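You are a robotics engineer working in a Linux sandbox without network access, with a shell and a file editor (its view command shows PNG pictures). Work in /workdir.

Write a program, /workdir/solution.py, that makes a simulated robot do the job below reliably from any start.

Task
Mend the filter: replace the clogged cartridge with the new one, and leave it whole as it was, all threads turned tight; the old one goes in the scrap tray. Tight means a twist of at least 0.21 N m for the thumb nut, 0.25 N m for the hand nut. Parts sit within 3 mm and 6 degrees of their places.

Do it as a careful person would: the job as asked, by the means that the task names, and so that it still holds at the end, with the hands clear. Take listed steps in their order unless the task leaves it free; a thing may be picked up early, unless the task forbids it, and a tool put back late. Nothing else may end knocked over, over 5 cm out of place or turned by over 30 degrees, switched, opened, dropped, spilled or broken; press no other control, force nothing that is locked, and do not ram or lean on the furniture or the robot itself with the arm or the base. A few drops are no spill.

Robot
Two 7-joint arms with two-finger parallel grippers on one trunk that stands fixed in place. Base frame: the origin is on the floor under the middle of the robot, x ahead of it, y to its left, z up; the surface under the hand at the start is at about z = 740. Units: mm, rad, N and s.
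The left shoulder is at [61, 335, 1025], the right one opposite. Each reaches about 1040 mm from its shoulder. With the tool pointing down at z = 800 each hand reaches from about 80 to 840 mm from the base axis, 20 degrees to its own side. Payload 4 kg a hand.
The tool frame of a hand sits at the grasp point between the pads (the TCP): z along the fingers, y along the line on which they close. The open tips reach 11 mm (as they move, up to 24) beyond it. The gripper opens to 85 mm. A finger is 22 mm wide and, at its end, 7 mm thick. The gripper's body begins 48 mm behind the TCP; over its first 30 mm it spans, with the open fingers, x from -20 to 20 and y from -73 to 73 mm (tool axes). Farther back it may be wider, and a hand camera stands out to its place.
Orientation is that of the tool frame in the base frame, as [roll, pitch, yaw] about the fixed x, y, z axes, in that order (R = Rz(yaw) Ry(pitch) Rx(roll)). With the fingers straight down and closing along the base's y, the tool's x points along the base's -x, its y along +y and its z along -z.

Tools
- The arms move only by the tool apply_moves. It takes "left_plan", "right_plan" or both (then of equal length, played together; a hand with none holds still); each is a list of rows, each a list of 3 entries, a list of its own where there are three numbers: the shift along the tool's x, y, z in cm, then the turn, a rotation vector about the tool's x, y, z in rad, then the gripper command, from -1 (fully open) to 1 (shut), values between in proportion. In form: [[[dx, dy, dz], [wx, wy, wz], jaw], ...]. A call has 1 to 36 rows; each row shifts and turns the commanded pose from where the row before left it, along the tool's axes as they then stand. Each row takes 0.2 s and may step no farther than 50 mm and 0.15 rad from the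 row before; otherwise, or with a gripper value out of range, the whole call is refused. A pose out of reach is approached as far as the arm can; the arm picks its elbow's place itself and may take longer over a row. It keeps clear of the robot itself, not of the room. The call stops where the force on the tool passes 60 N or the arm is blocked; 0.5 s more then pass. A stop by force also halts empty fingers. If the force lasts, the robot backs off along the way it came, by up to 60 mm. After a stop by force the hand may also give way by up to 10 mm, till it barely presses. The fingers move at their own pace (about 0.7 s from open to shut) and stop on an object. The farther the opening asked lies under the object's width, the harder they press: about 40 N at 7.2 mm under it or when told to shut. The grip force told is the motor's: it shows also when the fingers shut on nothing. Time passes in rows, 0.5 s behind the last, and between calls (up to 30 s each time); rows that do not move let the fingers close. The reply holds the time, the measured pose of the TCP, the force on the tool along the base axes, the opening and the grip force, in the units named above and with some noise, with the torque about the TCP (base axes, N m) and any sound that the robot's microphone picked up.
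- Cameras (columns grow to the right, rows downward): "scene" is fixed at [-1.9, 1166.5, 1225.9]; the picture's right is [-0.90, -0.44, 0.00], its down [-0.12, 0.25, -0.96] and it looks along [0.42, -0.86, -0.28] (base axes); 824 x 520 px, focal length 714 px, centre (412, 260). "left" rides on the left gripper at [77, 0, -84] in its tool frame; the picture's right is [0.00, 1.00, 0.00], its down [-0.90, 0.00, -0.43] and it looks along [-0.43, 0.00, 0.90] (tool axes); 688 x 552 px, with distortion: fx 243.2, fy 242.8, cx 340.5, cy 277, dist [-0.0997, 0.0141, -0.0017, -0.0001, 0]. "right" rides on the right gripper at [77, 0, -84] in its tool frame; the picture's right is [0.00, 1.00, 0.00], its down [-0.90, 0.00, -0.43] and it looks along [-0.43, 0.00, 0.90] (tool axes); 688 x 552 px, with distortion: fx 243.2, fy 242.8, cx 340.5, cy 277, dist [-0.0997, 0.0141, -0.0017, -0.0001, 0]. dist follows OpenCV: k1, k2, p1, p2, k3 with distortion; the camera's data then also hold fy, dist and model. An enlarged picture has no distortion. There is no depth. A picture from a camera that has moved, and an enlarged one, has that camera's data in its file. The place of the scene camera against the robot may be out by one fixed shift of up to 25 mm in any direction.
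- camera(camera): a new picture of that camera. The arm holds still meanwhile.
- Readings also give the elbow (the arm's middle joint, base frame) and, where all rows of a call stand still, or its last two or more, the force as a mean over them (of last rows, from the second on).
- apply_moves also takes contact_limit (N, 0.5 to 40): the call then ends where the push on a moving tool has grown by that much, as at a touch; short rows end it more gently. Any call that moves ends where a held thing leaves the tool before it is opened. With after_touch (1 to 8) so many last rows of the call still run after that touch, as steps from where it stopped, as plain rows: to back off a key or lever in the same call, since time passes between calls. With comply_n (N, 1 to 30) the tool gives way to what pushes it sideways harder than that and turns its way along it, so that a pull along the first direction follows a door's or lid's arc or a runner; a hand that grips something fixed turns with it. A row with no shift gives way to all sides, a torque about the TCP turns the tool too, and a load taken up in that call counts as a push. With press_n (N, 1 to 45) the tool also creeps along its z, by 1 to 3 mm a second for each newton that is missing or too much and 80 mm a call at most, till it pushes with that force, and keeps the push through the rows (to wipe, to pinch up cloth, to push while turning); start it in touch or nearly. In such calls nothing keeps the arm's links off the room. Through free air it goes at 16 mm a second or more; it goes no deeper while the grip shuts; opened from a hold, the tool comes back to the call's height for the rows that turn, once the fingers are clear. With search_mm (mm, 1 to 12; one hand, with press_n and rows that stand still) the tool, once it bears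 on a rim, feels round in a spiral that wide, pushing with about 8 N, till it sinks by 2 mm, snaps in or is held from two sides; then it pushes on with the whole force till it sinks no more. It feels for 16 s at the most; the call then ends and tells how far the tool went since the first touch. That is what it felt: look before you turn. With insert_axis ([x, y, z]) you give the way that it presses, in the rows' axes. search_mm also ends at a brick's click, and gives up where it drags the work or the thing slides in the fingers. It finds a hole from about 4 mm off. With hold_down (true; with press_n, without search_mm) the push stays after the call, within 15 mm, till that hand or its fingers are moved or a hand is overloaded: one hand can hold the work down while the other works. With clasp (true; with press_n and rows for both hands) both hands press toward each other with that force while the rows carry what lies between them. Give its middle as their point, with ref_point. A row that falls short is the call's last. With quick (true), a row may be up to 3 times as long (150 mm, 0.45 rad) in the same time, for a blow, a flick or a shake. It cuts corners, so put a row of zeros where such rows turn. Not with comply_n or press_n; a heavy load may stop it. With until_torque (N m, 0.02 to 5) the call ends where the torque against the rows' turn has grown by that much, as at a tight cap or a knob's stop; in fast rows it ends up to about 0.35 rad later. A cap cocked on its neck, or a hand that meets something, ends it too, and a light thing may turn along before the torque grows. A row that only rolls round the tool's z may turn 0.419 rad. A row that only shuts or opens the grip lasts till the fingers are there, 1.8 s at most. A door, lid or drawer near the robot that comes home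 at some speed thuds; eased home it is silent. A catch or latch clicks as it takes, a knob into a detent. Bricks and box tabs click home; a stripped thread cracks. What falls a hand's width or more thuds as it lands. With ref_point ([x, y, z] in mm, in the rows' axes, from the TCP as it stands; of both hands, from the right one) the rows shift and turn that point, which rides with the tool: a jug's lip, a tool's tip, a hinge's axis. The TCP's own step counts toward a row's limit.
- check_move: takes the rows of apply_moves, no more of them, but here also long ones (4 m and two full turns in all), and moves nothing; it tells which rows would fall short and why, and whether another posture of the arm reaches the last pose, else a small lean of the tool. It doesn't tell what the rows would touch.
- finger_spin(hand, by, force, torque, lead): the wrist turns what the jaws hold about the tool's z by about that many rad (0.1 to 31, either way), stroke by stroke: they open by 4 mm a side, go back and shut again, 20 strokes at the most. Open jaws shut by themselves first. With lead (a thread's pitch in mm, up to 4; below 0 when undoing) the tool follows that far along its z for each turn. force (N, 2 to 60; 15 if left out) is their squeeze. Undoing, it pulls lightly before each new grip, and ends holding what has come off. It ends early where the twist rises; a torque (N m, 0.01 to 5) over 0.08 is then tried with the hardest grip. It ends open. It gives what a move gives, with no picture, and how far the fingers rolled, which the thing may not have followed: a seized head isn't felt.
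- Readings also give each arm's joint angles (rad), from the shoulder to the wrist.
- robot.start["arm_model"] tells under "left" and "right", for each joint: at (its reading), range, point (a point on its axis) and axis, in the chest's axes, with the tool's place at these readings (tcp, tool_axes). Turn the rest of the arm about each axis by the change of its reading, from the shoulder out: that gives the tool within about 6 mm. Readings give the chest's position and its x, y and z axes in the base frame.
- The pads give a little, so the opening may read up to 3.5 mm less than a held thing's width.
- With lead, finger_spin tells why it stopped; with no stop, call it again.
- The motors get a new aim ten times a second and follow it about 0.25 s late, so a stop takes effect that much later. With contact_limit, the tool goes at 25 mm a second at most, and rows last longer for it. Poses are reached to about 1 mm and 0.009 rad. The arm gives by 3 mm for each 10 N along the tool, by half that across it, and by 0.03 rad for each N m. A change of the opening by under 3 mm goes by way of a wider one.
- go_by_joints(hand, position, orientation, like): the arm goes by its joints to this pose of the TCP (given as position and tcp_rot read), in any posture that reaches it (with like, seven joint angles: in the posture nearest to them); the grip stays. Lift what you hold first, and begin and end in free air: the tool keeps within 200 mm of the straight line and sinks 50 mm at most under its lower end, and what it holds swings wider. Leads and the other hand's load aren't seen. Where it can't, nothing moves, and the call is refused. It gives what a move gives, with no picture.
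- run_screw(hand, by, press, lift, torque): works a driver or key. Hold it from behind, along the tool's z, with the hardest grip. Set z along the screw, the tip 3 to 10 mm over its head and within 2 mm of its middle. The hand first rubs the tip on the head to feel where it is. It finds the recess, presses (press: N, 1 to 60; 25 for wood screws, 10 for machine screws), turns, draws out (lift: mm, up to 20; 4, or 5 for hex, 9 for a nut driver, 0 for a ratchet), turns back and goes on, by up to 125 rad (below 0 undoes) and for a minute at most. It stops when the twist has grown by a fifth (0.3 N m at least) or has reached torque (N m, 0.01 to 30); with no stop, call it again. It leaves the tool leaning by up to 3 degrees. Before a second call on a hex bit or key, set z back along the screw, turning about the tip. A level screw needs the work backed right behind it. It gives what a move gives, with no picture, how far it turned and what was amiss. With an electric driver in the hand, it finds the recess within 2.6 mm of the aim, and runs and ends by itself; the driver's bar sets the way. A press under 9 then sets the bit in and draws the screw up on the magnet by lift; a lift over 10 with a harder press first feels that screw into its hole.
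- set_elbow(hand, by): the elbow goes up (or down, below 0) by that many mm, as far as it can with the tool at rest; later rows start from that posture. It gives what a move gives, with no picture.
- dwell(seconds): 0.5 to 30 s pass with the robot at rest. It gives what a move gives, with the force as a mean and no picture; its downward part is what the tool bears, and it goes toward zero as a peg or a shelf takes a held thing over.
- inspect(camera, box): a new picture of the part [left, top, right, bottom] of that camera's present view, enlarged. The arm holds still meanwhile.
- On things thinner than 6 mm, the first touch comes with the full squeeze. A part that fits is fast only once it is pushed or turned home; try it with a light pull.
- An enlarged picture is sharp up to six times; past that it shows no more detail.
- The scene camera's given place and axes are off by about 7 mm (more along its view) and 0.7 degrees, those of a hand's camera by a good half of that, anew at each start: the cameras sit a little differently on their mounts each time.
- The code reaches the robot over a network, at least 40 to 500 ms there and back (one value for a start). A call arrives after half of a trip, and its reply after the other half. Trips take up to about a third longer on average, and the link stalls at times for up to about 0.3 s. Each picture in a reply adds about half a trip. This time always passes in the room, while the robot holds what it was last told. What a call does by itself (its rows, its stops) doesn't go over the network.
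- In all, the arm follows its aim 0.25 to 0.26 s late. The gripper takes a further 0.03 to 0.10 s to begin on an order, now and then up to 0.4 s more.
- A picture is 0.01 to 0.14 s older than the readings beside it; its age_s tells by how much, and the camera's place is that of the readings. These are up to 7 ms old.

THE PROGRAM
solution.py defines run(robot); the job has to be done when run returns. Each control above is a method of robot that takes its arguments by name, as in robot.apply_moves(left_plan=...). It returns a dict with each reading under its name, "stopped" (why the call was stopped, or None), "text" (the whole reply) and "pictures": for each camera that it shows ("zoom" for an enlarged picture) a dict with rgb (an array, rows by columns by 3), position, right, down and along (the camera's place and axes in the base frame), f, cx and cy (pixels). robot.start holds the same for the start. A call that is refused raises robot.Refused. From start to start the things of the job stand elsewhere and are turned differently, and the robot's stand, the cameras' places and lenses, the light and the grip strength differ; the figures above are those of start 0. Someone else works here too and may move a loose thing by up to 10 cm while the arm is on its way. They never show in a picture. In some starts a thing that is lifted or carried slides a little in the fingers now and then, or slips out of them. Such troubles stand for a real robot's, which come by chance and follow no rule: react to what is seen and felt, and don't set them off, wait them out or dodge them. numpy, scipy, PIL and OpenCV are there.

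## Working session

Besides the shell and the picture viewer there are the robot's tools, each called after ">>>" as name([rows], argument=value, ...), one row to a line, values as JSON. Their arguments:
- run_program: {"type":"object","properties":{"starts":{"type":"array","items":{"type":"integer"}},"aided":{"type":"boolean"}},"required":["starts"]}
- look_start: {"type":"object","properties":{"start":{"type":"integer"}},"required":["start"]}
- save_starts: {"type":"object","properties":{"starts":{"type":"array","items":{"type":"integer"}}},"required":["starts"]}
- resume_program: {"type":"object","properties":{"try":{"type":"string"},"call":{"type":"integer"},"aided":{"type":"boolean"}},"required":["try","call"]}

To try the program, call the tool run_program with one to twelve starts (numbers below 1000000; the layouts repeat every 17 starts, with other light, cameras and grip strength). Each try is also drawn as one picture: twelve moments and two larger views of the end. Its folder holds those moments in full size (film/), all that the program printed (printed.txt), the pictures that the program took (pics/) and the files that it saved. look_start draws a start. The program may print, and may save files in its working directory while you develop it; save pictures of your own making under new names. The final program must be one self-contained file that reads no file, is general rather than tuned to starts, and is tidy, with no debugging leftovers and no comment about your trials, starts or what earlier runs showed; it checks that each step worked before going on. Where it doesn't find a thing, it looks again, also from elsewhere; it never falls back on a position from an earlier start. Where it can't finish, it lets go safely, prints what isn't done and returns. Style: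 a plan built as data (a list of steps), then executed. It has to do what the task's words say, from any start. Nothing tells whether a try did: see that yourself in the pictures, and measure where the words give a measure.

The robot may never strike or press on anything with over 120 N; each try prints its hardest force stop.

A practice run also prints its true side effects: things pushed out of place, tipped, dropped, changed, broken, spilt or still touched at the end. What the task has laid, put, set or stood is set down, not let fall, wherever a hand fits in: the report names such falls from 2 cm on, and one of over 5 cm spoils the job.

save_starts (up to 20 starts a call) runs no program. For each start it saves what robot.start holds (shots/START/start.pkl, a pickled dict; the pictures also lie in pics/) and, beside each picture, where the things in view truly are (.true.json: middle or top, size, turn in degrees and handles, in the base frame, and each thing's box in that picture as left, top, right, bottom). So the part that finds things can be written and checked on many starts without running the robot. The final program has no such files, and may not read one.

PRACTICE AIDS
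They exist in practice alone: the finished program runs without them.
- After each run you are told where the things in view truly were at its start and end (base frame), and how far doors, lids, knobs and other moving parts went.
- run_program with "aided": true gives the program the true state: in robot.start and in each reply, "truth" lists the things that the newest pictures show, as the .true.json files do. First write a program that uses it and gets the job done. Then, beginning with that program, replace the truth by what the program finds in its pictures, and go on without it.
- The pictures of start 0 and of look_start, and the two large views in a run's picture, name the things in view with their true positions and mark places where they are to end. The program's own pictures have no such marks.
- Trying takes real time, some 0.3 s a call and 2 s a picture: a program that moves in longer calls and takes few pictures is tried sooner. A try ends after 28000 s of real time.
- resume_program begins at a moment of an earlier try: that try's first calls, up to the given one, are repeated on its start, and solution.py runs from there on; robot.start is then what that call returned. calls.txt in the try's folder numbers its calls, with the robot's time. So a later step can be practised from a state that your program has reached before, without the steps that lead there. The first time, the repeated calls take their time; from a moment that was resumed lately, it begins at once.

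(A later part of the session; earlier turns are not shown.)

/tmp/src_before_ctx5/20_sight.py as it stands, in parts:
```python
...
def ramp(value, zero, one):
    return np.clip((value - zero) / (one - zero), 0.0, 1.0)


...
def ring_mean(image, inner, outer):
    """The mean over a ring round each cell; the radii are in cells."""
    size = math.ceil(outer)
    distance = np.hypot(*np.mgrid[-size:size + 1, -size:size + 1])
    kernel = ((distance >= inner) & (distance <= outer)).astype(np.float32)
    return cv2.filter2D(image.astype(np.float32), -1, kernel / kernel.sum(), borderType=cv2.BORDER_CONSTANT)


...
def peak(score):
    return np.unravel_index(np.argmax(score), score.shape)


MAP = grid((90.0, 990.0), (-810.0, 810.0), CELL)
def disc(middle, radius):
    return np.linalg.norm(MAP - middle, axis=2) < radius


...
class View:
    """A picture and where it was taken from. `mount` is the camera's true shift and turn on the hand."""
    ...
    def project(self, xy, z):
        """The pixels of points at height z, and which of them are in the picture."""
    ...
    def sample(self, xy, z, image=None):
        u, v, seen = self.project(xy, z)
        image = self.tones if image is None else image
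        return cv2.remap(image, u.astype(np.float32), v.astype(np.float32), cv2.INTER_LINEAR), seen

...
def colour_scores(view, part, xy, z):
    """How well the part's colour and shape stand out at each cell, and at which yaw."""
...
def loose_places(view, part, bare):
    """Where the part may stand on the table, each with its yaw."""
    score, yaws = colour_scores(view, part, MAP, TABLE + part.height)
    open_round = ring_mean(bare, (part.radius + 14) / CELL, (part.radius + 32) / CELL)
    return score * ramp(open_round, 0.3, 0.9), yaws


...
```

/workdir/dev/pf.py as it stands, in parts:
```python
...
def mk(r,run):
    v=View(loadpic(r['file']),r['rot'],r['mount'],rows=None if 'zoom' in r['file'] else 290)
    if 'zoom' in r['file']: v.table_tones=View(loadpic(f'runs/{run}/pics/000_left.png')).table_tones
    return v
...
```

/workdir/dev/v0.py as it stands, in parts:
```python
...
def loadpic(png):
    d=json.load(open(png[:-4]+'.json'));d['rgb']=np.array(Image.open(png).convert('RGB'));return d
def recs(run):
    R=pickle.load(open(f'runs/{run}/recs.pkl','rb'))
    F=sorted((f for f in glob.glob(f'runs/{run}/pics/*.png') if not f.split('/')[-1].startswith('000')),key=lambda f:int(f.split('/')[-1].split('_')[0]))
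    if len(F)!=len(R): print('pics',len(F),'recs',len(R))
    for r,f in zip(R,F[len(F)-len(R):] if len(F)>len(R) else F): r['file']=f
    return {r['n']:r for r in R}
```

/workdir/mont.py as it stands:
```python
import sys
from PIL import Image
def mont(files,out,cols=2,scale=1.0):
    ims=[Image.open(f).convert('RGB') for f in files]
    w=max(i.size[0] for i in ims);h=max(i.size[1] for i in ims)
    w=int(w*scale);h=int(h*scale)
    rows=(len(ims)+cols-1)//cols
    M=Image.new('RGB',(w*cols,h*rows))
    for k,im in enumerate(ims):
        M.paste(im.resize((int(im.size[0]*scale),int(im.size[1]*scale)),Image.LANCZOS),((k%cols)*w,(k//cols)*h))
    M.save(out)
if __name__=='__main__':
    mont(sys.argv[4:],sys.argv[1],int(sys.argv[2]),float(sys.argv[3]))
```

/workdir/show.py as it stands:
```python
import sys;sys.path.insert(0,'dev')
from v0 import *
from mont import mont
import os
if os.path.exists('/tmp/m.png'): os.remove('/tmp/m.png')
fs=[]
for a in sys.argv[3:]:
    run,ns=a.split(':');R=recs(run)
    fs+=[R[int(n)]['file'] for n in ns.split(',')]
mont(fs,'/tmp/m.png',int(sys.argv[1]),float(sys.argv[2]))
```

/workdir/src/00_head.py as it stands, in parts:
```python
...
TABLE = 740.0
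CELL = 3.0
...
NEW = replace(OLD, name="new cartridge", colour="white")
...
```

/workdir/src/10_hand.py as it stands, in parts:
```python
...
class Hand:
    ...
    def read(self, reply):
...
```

```bash
cd /workdir && ls runs | tail -30; sed -n 1,60p runs/020_start55/log.txt | cut -c1-200; cat dev/load.py
```

```text
017_start2
017_start20
017_start23
017_start27
017_start30
017_start33
017_start4
017_start40
017_start41
017_start42
017_start43
018_start0
019_start0
019_start1
019_start11
019_start3
019_start5
019_start9
020_start44
020_start45
020_start46
020_start47
020_start48
020_start49
020_start50
020_start51
020_start52
020_start53
020_start54
020_start55
[0/0]    T filter head [355.0, 171.0, 827.0] yaw -55.0 tilt 0
[0/0]    T new cartridge [232.0, 365.0, 778.0] yaw 11.0 tilt 0
[0/0]    T carbon cartridge [375.0, 142.0, 804.0] yaw -55.0 tilt 0
[0/0]    T clamp bar [355.0, 171.0, 841.0] yaw -55.0 tilt 0
[0/0]    T filter cover [355.0, 171.0, 829.0] yaw -55.0 tilt 0
[0/0]    T sealing washer [355.0, 171.0, 898.0] yaw -55.0 tilt 0
[0/0]    T thumb nut [355.0, 171.0, 854.0] yaw -55.0 tilt 0
[0/0]    T hand nut [355.0, 171.0, 913.0] yaw -55.0 tilt 0
[0/0]    T clogged cartridge [334.0, 201.0, 804.0] yaw -55.0 tilt 0
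[0/0]    T filter leaflet [683.0, 290.0, 873.0] yaw -78.0 tilt 0
[0/0]    T scrap tray [395.0, -134.0, 757.0] yaw -100.0 tilt 0
[0/0] STEP survey None
[33/18]    see hand nut [361.7 167.5] moved [7.7 2.5] err [ 6.7 -3.5] swell 0.35 share 1.00
[35/20]    see hand nut [361.2 167.8] moved [-0.5  0.3] err [ 6.2 -3.2] swell 0.33 share 1.00
[37/22]    see hand nut [360.3 168.8] moved [-1.4  1.3] err [ 5.3 -2.2] swell 0.28 share 1.00
[42/24]    see hand nut [350.8 167.7] moved [-10.9   0.2] err [-4.2 -3.3] swell 0.20 share 0.97
[44/26]    see hand nut [349.8 167.1] moved [-11.9  -0.4] err [-5.2 -3.9] swell 0.38 share 1.00
[51/28]    see hand nut [356.  178.6] moved [-5.7 11. ] err [1.  7.6] swell 0.21 share 0.99
[53/30]    see hand nut [355.8 177.6] moved [-5.9 10.1] err [0.8 6.6] swell 0.14 share 0.98
[53/30] calibrated [-5.11  0.6   2.79  0.   -0.01 -0.  ] [354.94 171.64] 0.23 6
[64/38]    see new cartridge NONE
[64/39]    see new cartridge NONE
[64/40]    see new cartridge NONE
[70/45]    see new cartridge NONE
[70/46]    see new cartridge NONE
[70/47]    see new cartridge NONE
[75/51]    see new cartridge NONE
[75/52]    see new cartridge NONE
[75/53]    see new cartridge NONE
[80/57]    see new cartridge NONE
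[80/58]    see new cartridge NONE
[80/59]    see new cartridge NONE
[85/63]    see new cartridge NONE
[85/64]    see new cartridge NONE
[85/65]    see new cartridge NONE
[92/69]    see new cartridge NONE
[92/70]    see new cartridge NONE
[92/71]    see new cartridge NONE
[99/75]    see new cartridge NONE
[99/76]    see new cartridge NONE
[99/77]    see new cartridge NONE
[99/77] TROUBLE the new cartridge does not stand on the table
[99/77] STEP survey None
[110/84]    see hand nut [355.1 171.7] moved [0.1 0. ] err [0.1 0.7] swell 0.09 share 1.00
[138/103]    poses 0.26 [np.float32(0.22), np.float32(0.15), np.float32(0.2), np.float32(0.1), np.float32(0.05), np.float32(0.16)]
[138/103] tell 0.7422618 0.2987092
[138/103]    fitted new cartridge [564. 384. 780.] 740.0 0.41 [583.24 376.2  758.  ] [-0.21  0.98  0.  ]
[154/112]    poses 0.29 [np.float32(0.38), np.float32(0.26), np.float32(0.34), np.float32(0.37), np.float32(0.38), np.float32(0.38)]
[154/112] tell 0.6329856 0.18756464
[154/112]    fitted new cartridge [279. 204. 750.] 746.0 0.53 [281.97 206.78 746.73] [ 0.81  0.57 -0.14]
[171/121]    poses 0.37 [np.float32(0.42), np.float32(0.24), np.float32(0.21), np.float32(0.42), np.float32(0.42), np.float32(0.41)]
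[171/121] tell 0.49558827 0.21171466
[171/121]    fitted new cartridge [363.  75. 750.] 740.0 0.42 [361.7   91.66 745.7 ] [0.82 0.57 0.04]
[188/130]    poses 0.3 [np.float32(0.4), np.float32(0.25), np.float32(0.37), np.float32(0.26), np.float32(0.4), np.float32(0.4)]
[188/130] tell 0.20488562 0.44114402
[188/130]    fitted new cartridge [438. 138. 780.] 746.0 0.4 [427.54 136.54 742.09] [-0.8  -0.58 -0.15]
[226/149]    poses 0.14 [np.float32(0.03), np.float32(0.03), np.float32(0.02), np.float32(0.02), np.float32(0.02), np.float32(0.02)]
[226/149] tell 0.16903377 0.0679403
[226/149]    fitted new cartridge [669. 540. 765.] 740.0 0.29 [666.13 544.55 758.  ] [0.76 0.65 0.  ]
[244/158]    poses 0.29 [np.float32(0.18), np.float32(0.18), np.float32(0.17), np.float32(0.19), np.float32(0.22), np.float32(0.15)]
import sys,glob;sys.path.insert(0,'dev')
from v0 import *
for f in sorted(glob.glob('src/*.py')): exec(compile(open(f).read(),f,'exec'))
NOTE=lambda *a:None
```

```bash
cd /workdir && cat dev/v0.py; python3 show.py 3 0.7 020_start55:35,37,38,39,40,44
```

```text
import pickle,cv2,json,glob,numpy as np
from PIL import Image
np.set_printoptions(suppress=True,linewidth=200,precision=2)
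def proj(pic,P):
    d=np.asarray(P,float)-pic['position'];z=d@pic['along']
    x,y=d@pic['right']/z,d@pic['down']/z
    r2=x*x+y*y
    if 'dist' in pic:
        k1,k2,p1,p2,k3=pic['dist'];k=1+k1*r2+k2*r2*r2+k3*r2**3
        x,y=x*k+2*p1*x*y+p2*(r2+2*x*x),y*k+p1*(r2+2*y*y)+2*p2*x*y
    return np.where(z>0,pic['cx']+pic['f']*x,-1),pic['cy']+pic.get('fy',pic['f'])*y
def truths(s):
    T={}
    for c in ['scene','left','right']:
        for t in json.load(open(f'shots/{s}/pics/000_{c}.true.json'))['things']: T[t['name']]=t
    return T
def start(s): return pickle.load(open(f'shots/{s}/start.pkl','rb'))
def loadpic(png):
    d=json.load(open(png[:-4]+'.json'));d['rgb']=np.array(Image.open(png).convert('RGB'));return d
def recs(run):
    R=pickle.load(open(f'runs/{run}/recs.pkl','rb'))
    F=sorted((f for f in glob.glob(f'runs/{run}/pics/*.png') if not f.split('/')[-1].startswith('000')),key=lambda f:int(f.split('/')[-1].split('_')[0]))
    if len(F)!=len(R): print('pics',len(F),'recs',len(R))
    for r,f in zip(R,F[len(F)-len(R):] if len(F)>len(R) else F): r['file']=f
    return {r['n']:r for r in R}Traceback (most recent call last):
  File "/workdir/show.py", line 9, in <module>
    fs+=[R[int(n)]['file'] for n in ns.split(',')]
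         ~^^^^^^^^
KeyError: 35
```

View /tmp/m.png

```text
The path /tmp/m.png does not exist. Please provide a valid path.
```

```bash
cd /workdir && python3 -c "
exec(open('dev/load.py').read())
R=recs('020_start55');print([(n,R[n]['file'].split('/')[-1]) for n in sorted(R) if n<80])"; python3 show.py 3 0.7 020_start55:37,38,39,40,44,50
```

```text
[(6, '007_left.png'), (9, '011_left.png'), (12, '015_left.png'), (15, '019_left.png'), (17, '021_left.png'), (18, '022_zoom.png'), (20, '025_zoom.png'), (22, '027_zoom.png'), (24, '030_zoom.png'), (26, '032_zoom.png'), (28, '035_zoom.png'), (30, '037_zoom.png'), (34, '042_left.png'), (37, '046_left.png'), (38, '047_zoom.png'), (39, '048_zoom.png'), (40, '049_zoom.png'), (44, '054_left.png'), (45, '055_zoom.png'), (46, '056_zoom.png'), (47, '057_zoom.png'), (50, '061_left.png'), (51, '062_zoom.png'), (52, '063_zoom.png'), (53, '064_zoom.png'), (56, '067_left.png'), (57, '068_zoom.png'), (58, '070_zoom.png'), (59, '071_zoom.png'), (62, '074_left.png'), (63, '075_zoom.png'), (64, '076_zoom.png'), (65, '077_zoom.png'), (68, '082_left.png'), (69, '083_zoom.png'), (70, '084_zoom.png'), (71, '085_zoom.png'), (74, '089_left.png'), (75, '090_zoom.png'), (76, '091_zoom.png'), (77, '092_zoom.png')]
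```

View /tmp/m.png

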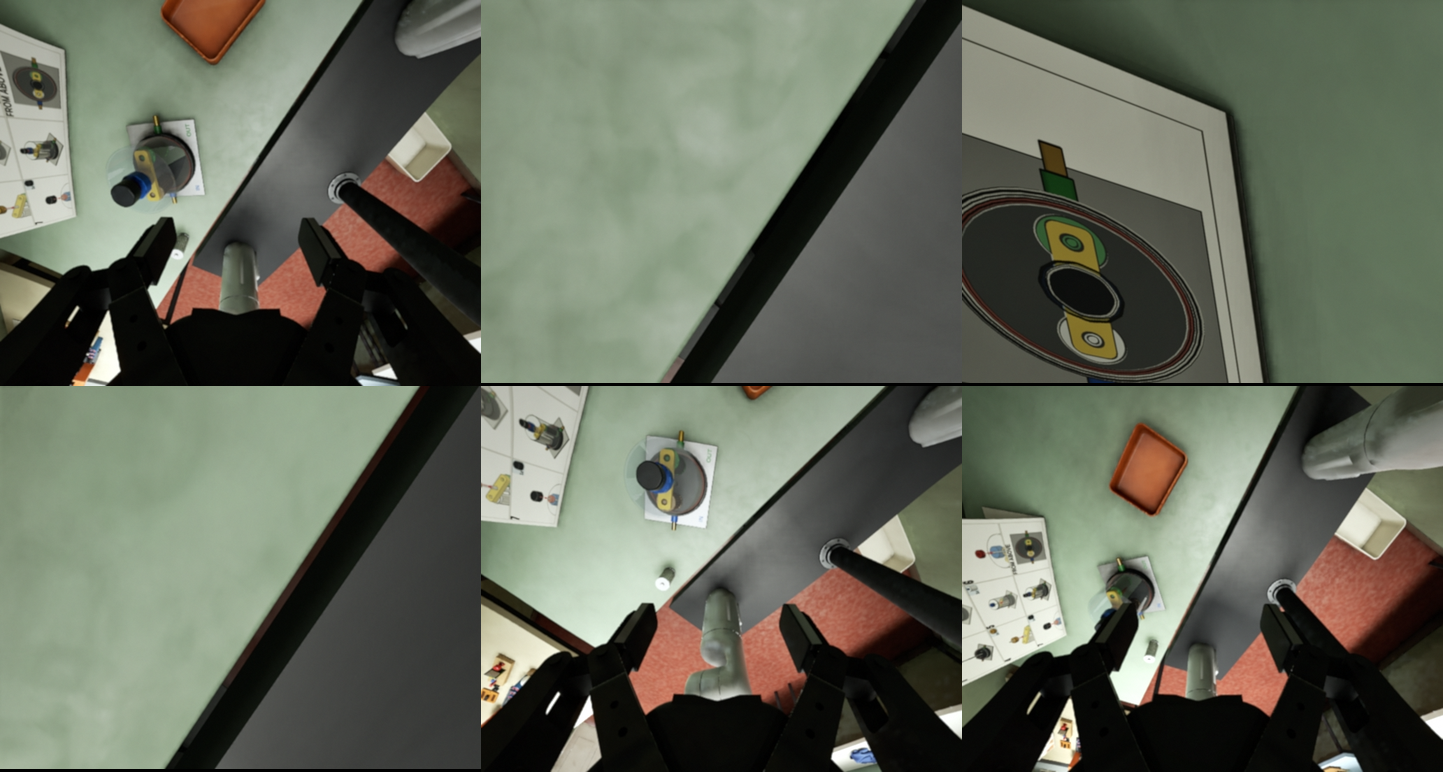

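```bash
cd /workdir && cat > /tmp/a.py <<'E'
exec(open('dev/pf.py').read())
run='020_start55';R=recs(run)
first=[View(loadpic(f'runs/{run}/pics/000_{s}.png')) for s in('left','right')]
views=first+[mk(R[n],run) for n in (6,9,12,15)]
bare=functools.reduce(np.logical_or,[v.bare for v in views])
rows=[]
for v in views:
    sc=loose_places(v,NEW,bare)[0]; c=peak(sc); t=tuple(np.round((np.array([232,365])-MAP[0,0])/CELL).astype(int))
    print(MAP[c],sc[c],'true',sc[t[0]-3:t[0]+4,t[1]-3:t[1]+4].max(),colour_scores(v,NEW,MAP,TABLE+70)[0][t[0]-3:t[0]+4,t[1]-3:t[1]+4].max(), v.place)
    im=v.sample(MAP,TABLE+70,v.picture['rgb'])[0]*v.project(MAP,TABLE+70)[2][...,None]
    rows.append(np.hstack([im,np.dstack([np.clip(sc*255,0,255),v.bare*80,bare*80]).astype(np.uint8)])[:220])
Image.fromarray(np.vstack(rows)).save('/tmp/m.png')
E
python3 /tmp/a.py
```

```text
[762.  18.] 1.2359054 true -0.0 -0.0 [ 409.5  396.9 1101.6]
[558. 204.] 1.1500086 true -0.0 -0.0 [ 297.5  -39.7 1118.5]
[222. 444.] 0.6099362 true -0.0 -0.0 [ 309.2  598.4 1179.1]
[237. 366.] 1.1980484 true 1.1980484 1.1980484 [ 349.1  368.2 1177.1]
[612.  57.] 0.86685705 true 0.0 0.0 [ 348.6  -72.7 1178.8]
[231. 312.] 0.92972416 true 0.0 0.0 [ 346.8  170.8 1180.7]
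```

View /tmp/m.png

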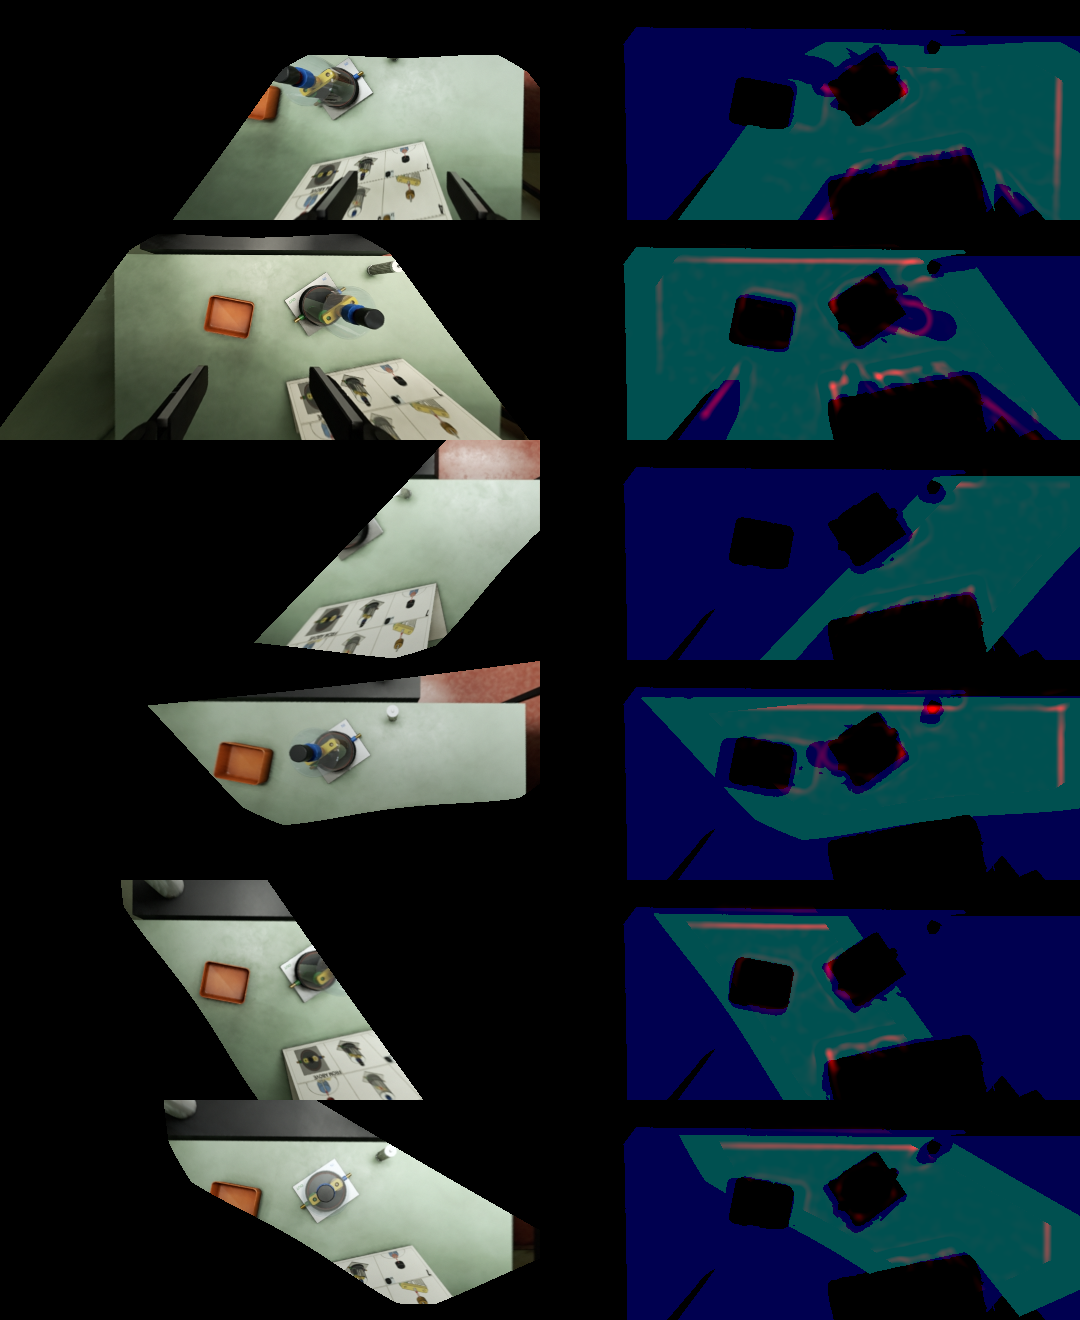

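```bash
cd /workdir && python3 - <<'E'
import re
p='src/20_sight.py';s=open(p).read()
s=s.replace('''    """Where the part may stand on the table, each with its yaw."""
    score, yaws = colour_scores(view, part, MAP, TABLE + part.height)
    open_round = ring_mean(bare, (part.radius + 14) / CELL, (part.radius + 32) / CELL)
    return score * ramp(open_round, 0.3, 0.9), yaws
''','''    """How likely the part is to stand at each cell, and at which yaw: its colour, over a gap in the bare table."""
    score, yaws = colour_scores(view, part, MAP, TABLE + part.height)
    covered = ring_mean(~bare, 0, part.face / CELL)
    open_round = ring_mean(bare, (part.radius + 14) / CELL, (part.radius + 32) / CELL)
    return score * ramp(covered, -0.1, 0.8) * ramp(open_round, 0.3, 0.9), yaws
''')
open(p,'w').write(s)
E
cat > /tmp/a.py <<'E'
exec(open('dev/pf.py').read())
import os
for run in sorted(glob.glob('runs/020*')+glob.glob('runs/017*')):
    run=run[5:];R=recs(run);ns=[n for n in sorted(R) if 'zoom' not in R[n]['file']][:4]
    first=[View(loadpic(f'runs/{run}/pics/000_{s}.png')) for s in('left','right')]
    views=first+[mk(R[n],run) for n in ns]
    bare=functools.reduce(np.logical_or,[v.bare for v in views])
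    L=open(f'runs/{run}/log.txt').read()
    import re
    t=np.array(eval(re.search(r'T new cartridge (\[.*?\])',L).group(1)))[:2]; ax=np.array(eval(re.search(r'T filter head (\[.*?\])',L).group(1)))[:2]
    sc=[np.maximum(loose_places(v,NEW,bare)[0],0) for v in views]
    for nm,total in (('sum',np.sum(sc,axis=0)),('max',np.max(sc,axis=0))):
        total=total*~disc(ax,110)
        print(run,nm,t,'true %.2f other %.2f'%(total[disc(t,15)].max(),total[~disc(t,30)].max()),MAP[peak(total*~disc(t,30))],end=' | ')
    print()
E
python3 /tmp/a.py
```

```text
017_start18 sum [466. 420.] true 3.91 other 0.84 [390. 303.] | 017_start18 max [466. 420.] true 0.94 other 0.57 [426.  84.] | 
017_start2 sum [426. 284.] true 3.15 other 1.03 [717. 207.] | 017_start2 max [426. 284.] true 1.28 other 0.60 [720. 195.] | 
017_start20 sum [290.  35.] true 5.20 other 1.16 [609. 234.] | 017_start20 max [290.  35.] true 1.40 other 0.62 [603. 228.] | 
017_start23 sum [298. 337.] true 2.08 other 1.32 [636. 243.] | 017_start23 max [298. 337.] true 0.85 other 0.58 [402.  18.] | 
017_start27 sum [366. 284.] true 5.79 other 1.12 [672. 270.] | 017_start27 max [366. 284.] true 1.40 other 0.65 [465. -18.] | 
017_start30 sum [464. 273.] true 2.72 other 1.28 [471. -78.] | 017_start30 max [464. 273.] true 0.85 other 0.51 [477. -81.] | 
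017_start33 sum [382. 417.] true 4.68 other 0.99 [546. 375.] | 017_start33 max [382. 417.] true 1.06 other 0.67 [462.  42.] | 
017_start4 sum [232. 365.] true 1.82 other 0.87 [636.  78.] | 017_start4 max [232. 365.] true 1.26 other 0.47 [363. 282.] | 
017_start40 sum [298. 337.] true 2.87 other 1.67 [399.  18.] | 017_start40 max [298. 337.] true 1.55 other 0.87 [399.  18.] | 
017_start41 sum [275. 337.] true 1.99 other 1.03 [591. 396.] | 017_start41 max [275. 337.] true 1.17 other 0.52 [582. 393.] | 
017_start42 sum [476. 337.] true 4.96 other 0.85 [711.  33.] | 017_start42 max [476. 337.] true 1.15 other 0.59 [519.  12.] | 
017_start43 sum [390. 361.] true 3.33 other 1.22 [441.   0.] | 017_start43 max [390. 361.] true 0.92 other 0.66 [441.   0.] | 
020_start44 sum [366. 283.] true 5.28 other 1.10 [459. -21.] | 020_start44 max [366. 283.] true 1.21 other 0.64 [459. -21.] | 
020_start45 sum [438. 312.] true 3.73 other 1.17 [363. -15.] | 020_start45 max [438. 312.] true 1.06 other 0.50 [363. -15.] | 
020_start46 sum [377. 304.] true 2.48 other 1.22 [639. 171.] | 020_start46 max [377. 304.] true 0.82 other 0.54 [375. -54.] | 
020_start47 sum [464. 273.] true 5.01 other 1.13 [708. 102.] | 020_start47 max [464. 273.] true 1.20 other 0.51 [477. -78.] | 
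020_start48 sum [479. 147.] true 4.76 other 1.03 [567.  72.] | 020_start48 max [479. 147.] true 1.70 other 0.52 [300. -42.] | 
020_start49 sum [469. 201.] true 3.45 other 0.98 [390. -81.] | 020_start49 max [469. 201.] true 0.90 other 0.52 [396. -81.] | 
020_start50 sum [382. 417.] true 3.86 other 1.09 [531. 378.] | 020_start50 max [382. 417.] true 1.08 other 0.52 [372. 249.] | 
020_start51 sum [441. 406.] true 4.23 other 0.98 [495.  57.] | 020_start51 max [441. 406.] true 1.34 other 0.68 [495.  57.] | 
020_start52 sum [466. 420.] true 4.45 other 1.24 [426.  84.] | 020_start52 max [466. 420.] true 1.05 other 0.68 [432.  87.] | 
020_start53 sum [426. 284.] true 2.24 other 0.89 [732. 189.] | 020_start53 max [426. 284.] true 1.04 other 0.53 [726. 192.] | 
020_start54 sum [290.  35.] true 6.01 other 0.66 [603. 219.] | 020_start54 max [290.  35.] true 1.59 other 0.59 [600. 219.] | 
020_start55 sum [232. 365.] true 1.20 other 0.74 [351.  60.] | 020_start55 max [232. 365.] true 1.20 other 0.53 [642.  66.] | 
```

```bash
cd /workdir && grep -n "did not go on" runs/020_start54/log.txt | head; awk '/STEP put_on filter cover/{f=1} f' runs/020_start54/log.txt | grep -v "poses\|tell " | cut -c1-210 | head -90
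```

```text
255:[1507/838] TROUBLE the filter cover did not go on
296:[1671/948] TROUBLE the filter cover did not go on
355:[1873/1087] TROUBLE the sealing washer did not go on
375:[1966/1157] TROUBLE the sealing washer did not go on
[1466/809] STEP put_on filter cover
[1473/815]    see filter cover [387.  404.5] moved [9.  5.5] err [-0.  -0.5] swell -0.00 share 1.00
[1477/818]    see filter cover [386.8 404.5] moved [-0.2  0. ] err [-0.2 -0.5] swell 0.04 share 0.98
[1485/823] carry filter cover [(20.5, 11), (62.5, 3), (192.5, 36)]
[1494/830]    T held filter cover [ -0.3   0.1 -70. ] tilt 0 foot -0.5
[1494/830]    see filter cover [393.1 186.5] moved [ 0.4 -0.5] err [ 0.1 -0.5] swell 0.05 share 0.93
[1494/830] hold filter cover [-0.09  0.61] (0.05, np.float64(0.93)) 44.1
[1504/837] lower filter cover 805.0 [ 1.   3.1 -0.2] stopped in row 5 (left hand): the force on the tool changed by as much as w
[1507/838]    stopped: stopped in row 1 (left hand): it sank and bears again, or is held from two 
[1507/838] felt in 32.0 [1.78 1.72] [0.97 1.56 3.96] stopped in row 1 (left hand): it sank and bears again, or is held from two 
[1507/838] TROUBLE the filter cover did not go on
[1507/838] STEP put_on filter cover
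[1507/838] carry filter cover [(192.5, 36), (62.5, 3), (20.5, 11)]
[1511/840] TROUBLE the hand did not get to [ 387.  345. 1066.]: out of reach
[1511/840] STEP put_on filter cover
[1511/840] carry filter cover [(192.5, 3), (62.5, 13), (20.5, 34)]
[1517/846] TROUBLE the hand did not get to [384. 402. 894.]: out of reach
[1517/846] STEP put_on filter cover
[1517/846] carry filter cover [(20.5, 50)]
[1521/849] lower filter cover 748.2 [-0.9  0.2 -2.6] stopped in row 4 (left hand): the force on the tool changed by as much as w
[1524/852]    T filter cover [373.0, 403.0, 803.0] yaw -109.0 tilt 0
[1524/852]    see filter cover [373.1 402.1] moved [-10.9   0.1] err [ 0.1 -0.9] swell 0.05 share 0.98
[1531/858]    see thumb nut [392.3 186.8] moved [ 0.3 -0.1] err [ 0.3 -1.2] swell 0.02 share 1.00
[1556/877]    fitted filter cover [ 351. -276.  750.] 740.0 0.27 [ 346.69 -249.59  802.  ] [ 0.21 -0.98 -0.  ]
[1577/886]    fitted filter cover [369. 450. 750.] 740.0 0.74 [372.63 402.25 858.28] [ 0.76 -0.05 -0.65]
[1577/886] TRACKED filter cover [372.63 402.25 858.28] up [ 0.76 -0.05 -0.65] err [-0.37 -0.75  0.78] tilt 0 from axis 217
[1577/886]    found filter cover [372.63 402.25 858.28] [ 0.76 -0.05 -0.65]
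[1586/889] spot taken filter cover [384. 402.]
[1590/892] TROUBLE the hand cannot get at the filter cover
[1590/892] STEP put_on filter cover
[1598/899]    see thumb nut [392.4 186.8] moved [0.1 0. ] err [ 0.4 -1.2] swell 0.02 share 1.00
[1623/917]    fitted filter cover [372. 399. 855.] 740.0 0.9 [372.84 402.15 858.  ] [0. 0. 1.]
[1623/917] TRACKED filter cover [372.84 402.15 858.  ] up [0. 0. 1.] err [-0.16 -0.85  0.5 ] tilt 0 from axis 217
[1623/917]    found filter cover [372.84 402.15 858.  ] [0. 0. 1.]
[1623/917] RECOVERED filter cover (array([373. , 403. , 857.5]), 0) in 28
[1634/921]    see thumb nut [392.2 186.8] moved [-0.2  0. ] err [ 0.2 -1.2] swell -0.00 share 1.00
[1638/925]    see filter cover [372.8 402.1] moved [9.8 3.1] err [-0.2 -0.9] swell -0.02 share 1.00
[1642/928]    see filter cover [373.  402.2] moved [0.2 0. ] err [-0.  -0.8] swell 0.02 share 0.97
[1653/937] carry filter cover [(20.5, 11), (62.5, 3), (192.5, 36)]
[1662/944]    T held filter cover [ -0.3   0.6 -71.1] tilt 0 foot -0.6
[1662/944]    see filter cover [393.5 185.9] moved [ 1.  -0.5] err [ 0.5 -0.1] swell -0.14 share 0.88
[1662/944] hold filter cover [-0.73  0.88] (-0.14, np.float64(0.88)) 43.2
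[1667/947] lower filter cover 809.9 [ 0.5  1.6 -1.9] stopped in row 4 (left hand): the force on the tool changed by as much as w
[1671/948]    stopped: stopped in row 1 (left hand): it sank and bears again, or is held from two 
[1671/948] felt in 32.200000000000045 [1.82 1.05] [1.05 1.44 3.46] stopped in row 1 (left hand): it sank and bears again, or is held from two 
[1671/948] TROUBLE the filter cover did not go on
[1671/948] STEP put_on filter cover
[1671/948] carry filter cover [(192.5, 36), (62.5, 4), (20.5, 10)]
[1673/949] TROUBLE the hand did not get to [ 394.  188. 1066.]: out of reach
[1673/949] FAILED put_on filter cover (array([ 393. ,  186. , 1049.5]), 0)
[1673/949] carry filter cover [(192.5, 37), (62.5, 3), (20.5, 10)]
[1675/950] carry filter cover [(44.5, 10), (20.5, 40)]
[1681/954] STEP put_on sealing washer
[1687/959]    T held filter cover [ -2.6 -13.3 -72.9] tilt 14 foot -21.4
[1687/960]    T held filter cover [ -2.6 -13.3 -72.9] tilt 14 foot -21.4
[1687/960]    see sealing washer [537.6  23.3] moved [ 0.6 -0.7] err [-0.4 -0.7] swell -0.37 share 0.96
[1691/962] TROUBLE the hand did not get to [538.  23. 830.]: out of reach
[1691/962] STEP put_on sealing washer
[1691/962] carry filter cover [(62.5, 9), (192.5, 33), (62.5, 2), (20.5, 6)]
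[1693/963] TROUBLE the hand did not get to [543.  18. 936.]: out of reach
[1693/963] STEP put_on sealing washer
[1693/963] carry filter cover [(62.5, 9), (192.5, 33), (62.5, 2), (20.5, 6)]
[1702/970] DROP filter cover row 0 of 2 foot 20 from axis 196
[1705/972] TROUBLE the hand did not get to [384. 402. 894.]: dropped
[1705/972] STEP put_on sealing washer
[1705/972] carry filter cover [(20.5, 50)]
[1708/974] lower filter cover 736.6 [ 0.3  0.2 -0.2] stopped in row 7 (left hand): the force on the tool changed by as much as w
[1711/977]    T filter cover [409.0, 372.0, 803.0] yaw 163.0 tilt 0
[1711/977]    T hand nut [582.0, 120.0, 750.0] yaw 9.0 tilt 0
[1711/977]    see filter cover NONE
[1711/977] TROUBLE the filter cover does not stand where it was put
[1711/977] STEP put_on sealing washer
[1722/984]    see thumb nut [392.5 186.7] moved [ 0.3 -0.1] err [ 0.5 -1.3] swell 0.02 share 1.00
[1746/1003]    fitted filter cover [ 351. -276.  750.] 740.0 0.27 [ 342.29 -250.65  802.  ] [-0.05 -1.   -0.  ]
[1765/1012]    fitted filter cover [420. 333. 765.] 740.0 0.87 [409.47 371.08 858.  ] [0. 0. 1.]
[1765/1012] TRACKED filter cover [409.47 371.08 858.  ] up [0. 0. 1.] err [ 0.47 -0.92  0.5 ] tilt 0 from axis 186
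[1765/1012]    found filter cover [409.47 371.08 858.  ] [0. 0. 1.]
[1774/1015] spot taken filter cover [387. 402.]
[1777/1018]    regrip 44.0 [409.47 371.08 874.  ] [185.89   0.  ] [366. 552. 874.] [215.45   0.  ] [0. 0. 1.]
[1792/1028]    at part [0.33 0.42 0.  ] None
[1793/1029]    shut 43.0
[1795/1030] carry filter cover [(44.5, 7), (20.5, 43)]
[1804/1036] lower filter cover 740.5 [-0.6 -0.9 -1.8] stopped in row 6 (left hand): the force on the tool changed by as much as w
[1804/1036]    set down [ 0.9 -0.1  0. ]
[1812/1044]    T filter cover [366.0, 552.0, 803.0] yaw -167.0 tilt 0
[1833/1059]    fitted filter cover [372. 546. 855.] 740.0 0.9 [366.56 550.91 858.  ] [0. 0. 1.]
[1833/1059] TRACKED filter cover [366.56 550.91 858.  ] up [0. 0. 1.] err [ 0.56 -1.09  0.5 ] tilt 0 from axis 366
[1833/1059]    found filter cover [366.56 550.91 858.  ] [0. 0. 1.]
[1833/1059] RECOVERED filter cover (array([366. , 552. , 857.5]), 0) in 114
[1841/1063]    see thumb nut [392.4 186.7] moved [-0.2 -0. ] err [ 0.4 -1.3] swell 0.01 share 1.00
```

```bash
cd /workdir && awk -F'[/\\]]' '$2>=834 && $2<=852 || $2>=945 && $2<=956' runs/020_start54/fine.txt | cut -c1-220; sed -n '836,852p' runs/020_start54/calls.txt | cut -c1-300; ls runs/020_start54
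```

```text
[1500.0/834] filter cover [391.8, 186.3, 951.0] foot 78 44.1 35.6 [-0.9, -1.3, -2.1] 
[1501.0/835] filter cover [392.6, 186.7, 951.3] foot 78 44.1 35.8 [0.9, -1.0, -2.5] 
[1502.1/836] filter cover [391.9, 187.1, 952.0] foot 78 44.1 35.3 [0.6, 1.0, -2.3] 
[1503.9/837] filter cover [392.4, 187.5, 938.5] foot 65 44.1 35.6 [1.0, 3.1, -0.2] stopped in row 5 (left hand): the force on the tool changed 
[1507.4/838] filter cover [393.8, 188.6, 931.5] foot 58 44.1 36.1 [-0.2, -0.1, -2.0] stopped in row 1 (left hand): it sank and bears again, or is
[1509.2/839] filter cover [400.4, 185.1, 1066.1] foot 193 44.1 35.3 [0.3, -1.3, -2.9] 
[1510.7/840] filter cover [394.6, 340.7, 1071.6] foot 198 44.1 35.9 [-0.5, -0.5, -1.0] 
[1511.9/841] filter cover [394.6, 341.1, 1065.5] foot 192 44.1 35.7 [-0.2, -1.1, -1.7] 
[1512.8/842] filter cover [393.6, 345.4, 1066.0] foot 192 44.1 35.7 [-0.1, 0.9, -2.5] 
[1514.3/843] filter cover [389.4, 351.6, 935.6] foot 62 44.1 35.6 [0.3, 0.1, -1.8] 
[1515.2/844] filter cover [386.8, 368.0, 936.5] foot 63 44.1 35.9 [-0.4, 0.2, -2.3] 
[1516.3/845] filter cover [386.2, 369.3, 894.9] foot 21 44.1 35.8 [0.2, 0.3, -2.1] 
[1517.3/846] filter cover [378.9, 410.9, 896.4] foot 23 44.1 35.7 [0.8, 0.9, -2.2] 
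[1518.4/847] filter cover [384.5, 401.1, 893.1] foot 20 44.1 35.4 [-0.1, 0.7, -2.7] 
[1519.5/848] filter cover [384.3, 401.3, 893.3] foot 20 44.1 35.4 [0.1, 0.3, -1.9] 
[1521.1/849] filter cover [385.2, 402.7, 881.7] foot 8 44.1 35.8 [-0.9, 0.2, -2.6] stopped in row 4 (left hand): the force on the tool changed 
[1664.8/945] filter cover [392.8, 187.0, 950.9] foot 77 43.2 35.4 [0.5, -0.2, -1.1] 
[1665.8/946] filter cover [392.3, 186.6, 952.0] foot 78 43.2 35.7 [0.6, 0.3, -1.1] 
[1667.3/947] filter cover [392.7, 186.1, 943.4] foot 70 43.2 35.5 [0.5, 1.6, -1.9] stopped in row 4 (left hand): the force on the tool changed 
[1671.3/948] filter cover [394.0, 187.9, 931.7] foot 58 43.2 35.6 [0.8, -0.6, -2.5] stopped in row 1 (left hand): it sank and bears again, or is
[1673.0/949] filter cover [404.0, 182.2, 1065.3] foot 192 43.2 35.8 [0.1, 0.2, -1.5] 
[1675.0/950] filter cover [389.0, 348.3, 1076.9] foot 203 43.2 35.8 [0.0, 0.1, -2.0] 
[1676.7/951] filter cover [384.7, 356.9, 917.3] foot 44 43.2 35.9 [-0.1, -0.6, -1.8] 
[1677.6/952] filter cover [383.4, 368.5, 918.2] foot 45 43.2 35.9 [0.7, -0.3, -1.0] 
[1679.0/953] filter cover [386.9, 361.5, 1045.5] foot 172 43.2 35.6 [-1.3, 0.8, -1.8] 
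[1681.2/954] filter cover [383.7, 368.5, 1044.6] foot 171 43.2 35.6 [-0.4, -0.4, -1.8] 
[1682.0/955] filter cover [383.7, 368.5, 1044.9] foot 171 43.2 35.9 [1.2, -0.5, -2.1] 
[1682.9/956] filter cover [383.7, 368.5, 1044.8] foot 171 43.2 35.5 [0.3, 0.0, -2.7] 
836 1502.1 s apply_moves
837 1503.9 s apply_moves
838 1507.4 s apply_moves
839 1509.2 s apply_moves
840 1510.7 s apply_moves
841 1511.9 s apply_moves
842 1512.8 s apply_moves
843 1514.3 s apply_moves
844 1515.2 s apply_moves
845 1516.3 s apply_moves
846 1517.3 s apply_moves
847 1518.4 s apply_moves
848 1519.5 s apply_moves
849 1521.1 s apply_moves
850 1522.4 s apply_moves
851 1523.8 s apply_moves
852 1524.0 s inspect
calls.txt
film
film.png
fine.txt
log.txt
pics
printed.txt
recs.pkl
solution.py
tracks.pkl
```

```bash
cd /workdir && grep -h -B6 -A6 "did not come clear" runs/020_start49/log.txt | cut -c1-220; grep -h "felt in" runs/01[79]*/log.txt runs/020*/log.txt | cut -c1-200; grep -l "felt in" runs/01[79]*/log.txt runs/020*/log.txt
```

```text
[2353/1454] carry sealing washer [(20.5, 28), (62.5, 11), (192.5, 11)]
[2362/1461]    T held sealing washer [ -0.3   0.1 -21. ] tilt 1 foot -1.5
[2362/1461]    see sealing washer [410.4  26.8] moved [ 0.5 -1.5] err [ 0.4 -1.2] swell -0.36 share 0.99
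[2362/1461] hold sealing washer [-1.49  0.47] (-0.36, np.float64(0.99)) 27.7
[2371/1467] lower sealing washer 912.0 [-1.   0.5  0.4] stopped in row 6 (left hand): the force on the tool changed by as much as w
[2390/1468] felt in 1.0 [-0.68  1.29] [0.62 0.95 7.08] None
[2393/1470] TROUBLE the hand did not come clear of the sealing washer
[2393/1470] STEP put_on sealing washer
[2400/1476]    T sealing washer [410.0, 28.0, 898.0] yaw -60.0 tilt 0
[2400/1477]    see sealing washer [409.5  27.7] moved [-0.5  0.2] err [-0.5 -0.3] swell -0.32 share 1.00
[2400/1477] STEP screw_on hand nut
[2405/1483]    see hand nut [363.9 210.5] moved [-5.1  3.5] err [-1.1 -0.5] swell 0.05 share 1.00
[2412/1486]    see hand nut [364.6 210.5] moved [0.7 0.1] err [-0.4 -0.5] swell -0.04 share 0.98
[1269/634] felt in 0.3000000000000682 [ 0.14 -0.92] [-0.89 -0.64  6.73] stopped in row 1 (left hand): it sank and bears again, or is held from two 
[1107/458] felt in -0.6000000000000227 [ 0.44 -0.22] [-1.32  0.77  4.02] stopped in row 1 (left hand): it sank and bears again, or is held from two 
[1093/537] felt in -0.39999999999997726 [-0.83  1.37] [-0.97  2.38  6.17] stopped in row 1 (left hand): it sank and bears again, or is held from two 
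[1050/457] felt in -0.20000000000004547 [-0.49 -0.41] [-0.82  0.78  3.73] stopped in row 1 (left hand): it sank and bears again, or is held from two 
[957/489] felt in -0.20000000000004547 [-0.07  0.31] [-0.03  1.85  5.34] stopped in row 1 (left hand): it sank and bears again, or is held from two 
[1109/481] felt in 0.20000000000004547 [-0.06  0.98] [-1.29  0.1   4.96] stopped in row 1 (left hand): it sank and bears again, or is held from two 
[975/508] felt in -0.5 [-1.22 -0.68] [-0.46  0.7   7.38] None
[1765/911] felt in -0.20000000000004547 [0.73 1.36] [-1.46  0.83  4.41] stopped in row 1 (left hand): it sank and bears again, or is held from two 
[1122/658] felt in 34.700000000000045 [-0.94  2.52] [-0.2   0.32  7.59] None
[1229/731] felt in 34.799999999999955 [-0.44  0.02] [-0.31  0.32  7.55] None
[1341/806] felt in 33.89999999999998 [ 0.86 -0.48] [-0.06  0.51  7.64] None
[1452/880] felt in 34.39999999999998 [-4.34  2.92] [-0.14  0.5   7.6 ] None
[2159/1301] felt in -1.7999999999999545 [0.06 0.25] [-1.09  1.73  4.84] stopped in row 1 (left hand): it sank and bears again, or is held from two 
[2031/1152] felt in -31.0 [-0.72  0.41] [-0.87  1.36  3.31] stopped in row 1 (left hand): it sank and bears again, or is held from two 
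[2137/1221] felt in -31.399999999999977 [-0.    0.27] [-0.11  0.86  3.6 ] stopped in row 1 (left hand): it sank and bears again, or is held from two 
[2390/1468] felt in 1.0 [-0.68  1.29] [0.62 0.95 7.08] None
[1852/1088] felt in -33.89999999999998 [-0.64  2.17] [-0.92  1.09  4.1 ] stopped in row 1 (left hand): it sank and bears again, or is held from two 
[1994/1196] felt in -34.0 [-1.32 -0.21] [-0.42  0.99  3.33] stopped in row 1 (left hand): it sank and bears again, or is held from two 
[2083/1263] felt in -33.39999999999998 [ 1.22 -0.24] [-0.1   0.37  5.28] stopped in row 1 (left hand): it sank and bears again, or is held from two 
[1041/541] felt in 0.6000000000000227 [-0.07  0.96] [-2.01  2.09  4.93] stopped in row 1 (left hand): it sank and bears again, or is held from two 
[2142/1115] felt in 0.20000000000004547 [ 0.07 -0.2 ] [-0.78  0.66  3.51] stopped in row 1 (left hand): it sank and bears again, or is held from two 
[1051/587] felt in 0.6000000000000227 [ 0.59 -1.18] [0.52 0.69 5.7 ] stopped in row 1 (left hand): it sank and bears again, or is held from two 
[1507/838] felt in 32.0 [1.78 1.72] [0.97 1.56 3.96] stopped in row 1 (left hand): it sank and bears again, or is held from two 
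[1671/948] felt in 32.200000000000045 [1.82 1.05] [1.05 1.44 3.46] stopped in row 1 (left hand): it sank and bears again, or is held from two 
runs/017_start2/log.txt
runs/017_start20/log.txt
runs/017_start23/log.txt
runs/017_start27/log.txt
runs/017_start30/log.txt
runs/017_start33/log.txt
runs/017_start42/log.txt
runs/020_start44/log.txt
runs/020_start46/log.txt
runs/020_start47/log.txt
runs/020_start49/log.txt
runs/020_start50/log.txt
runs/020_start51/log.txt
runs/020_start52/log.txt
runs/020_start54/log.txt
```

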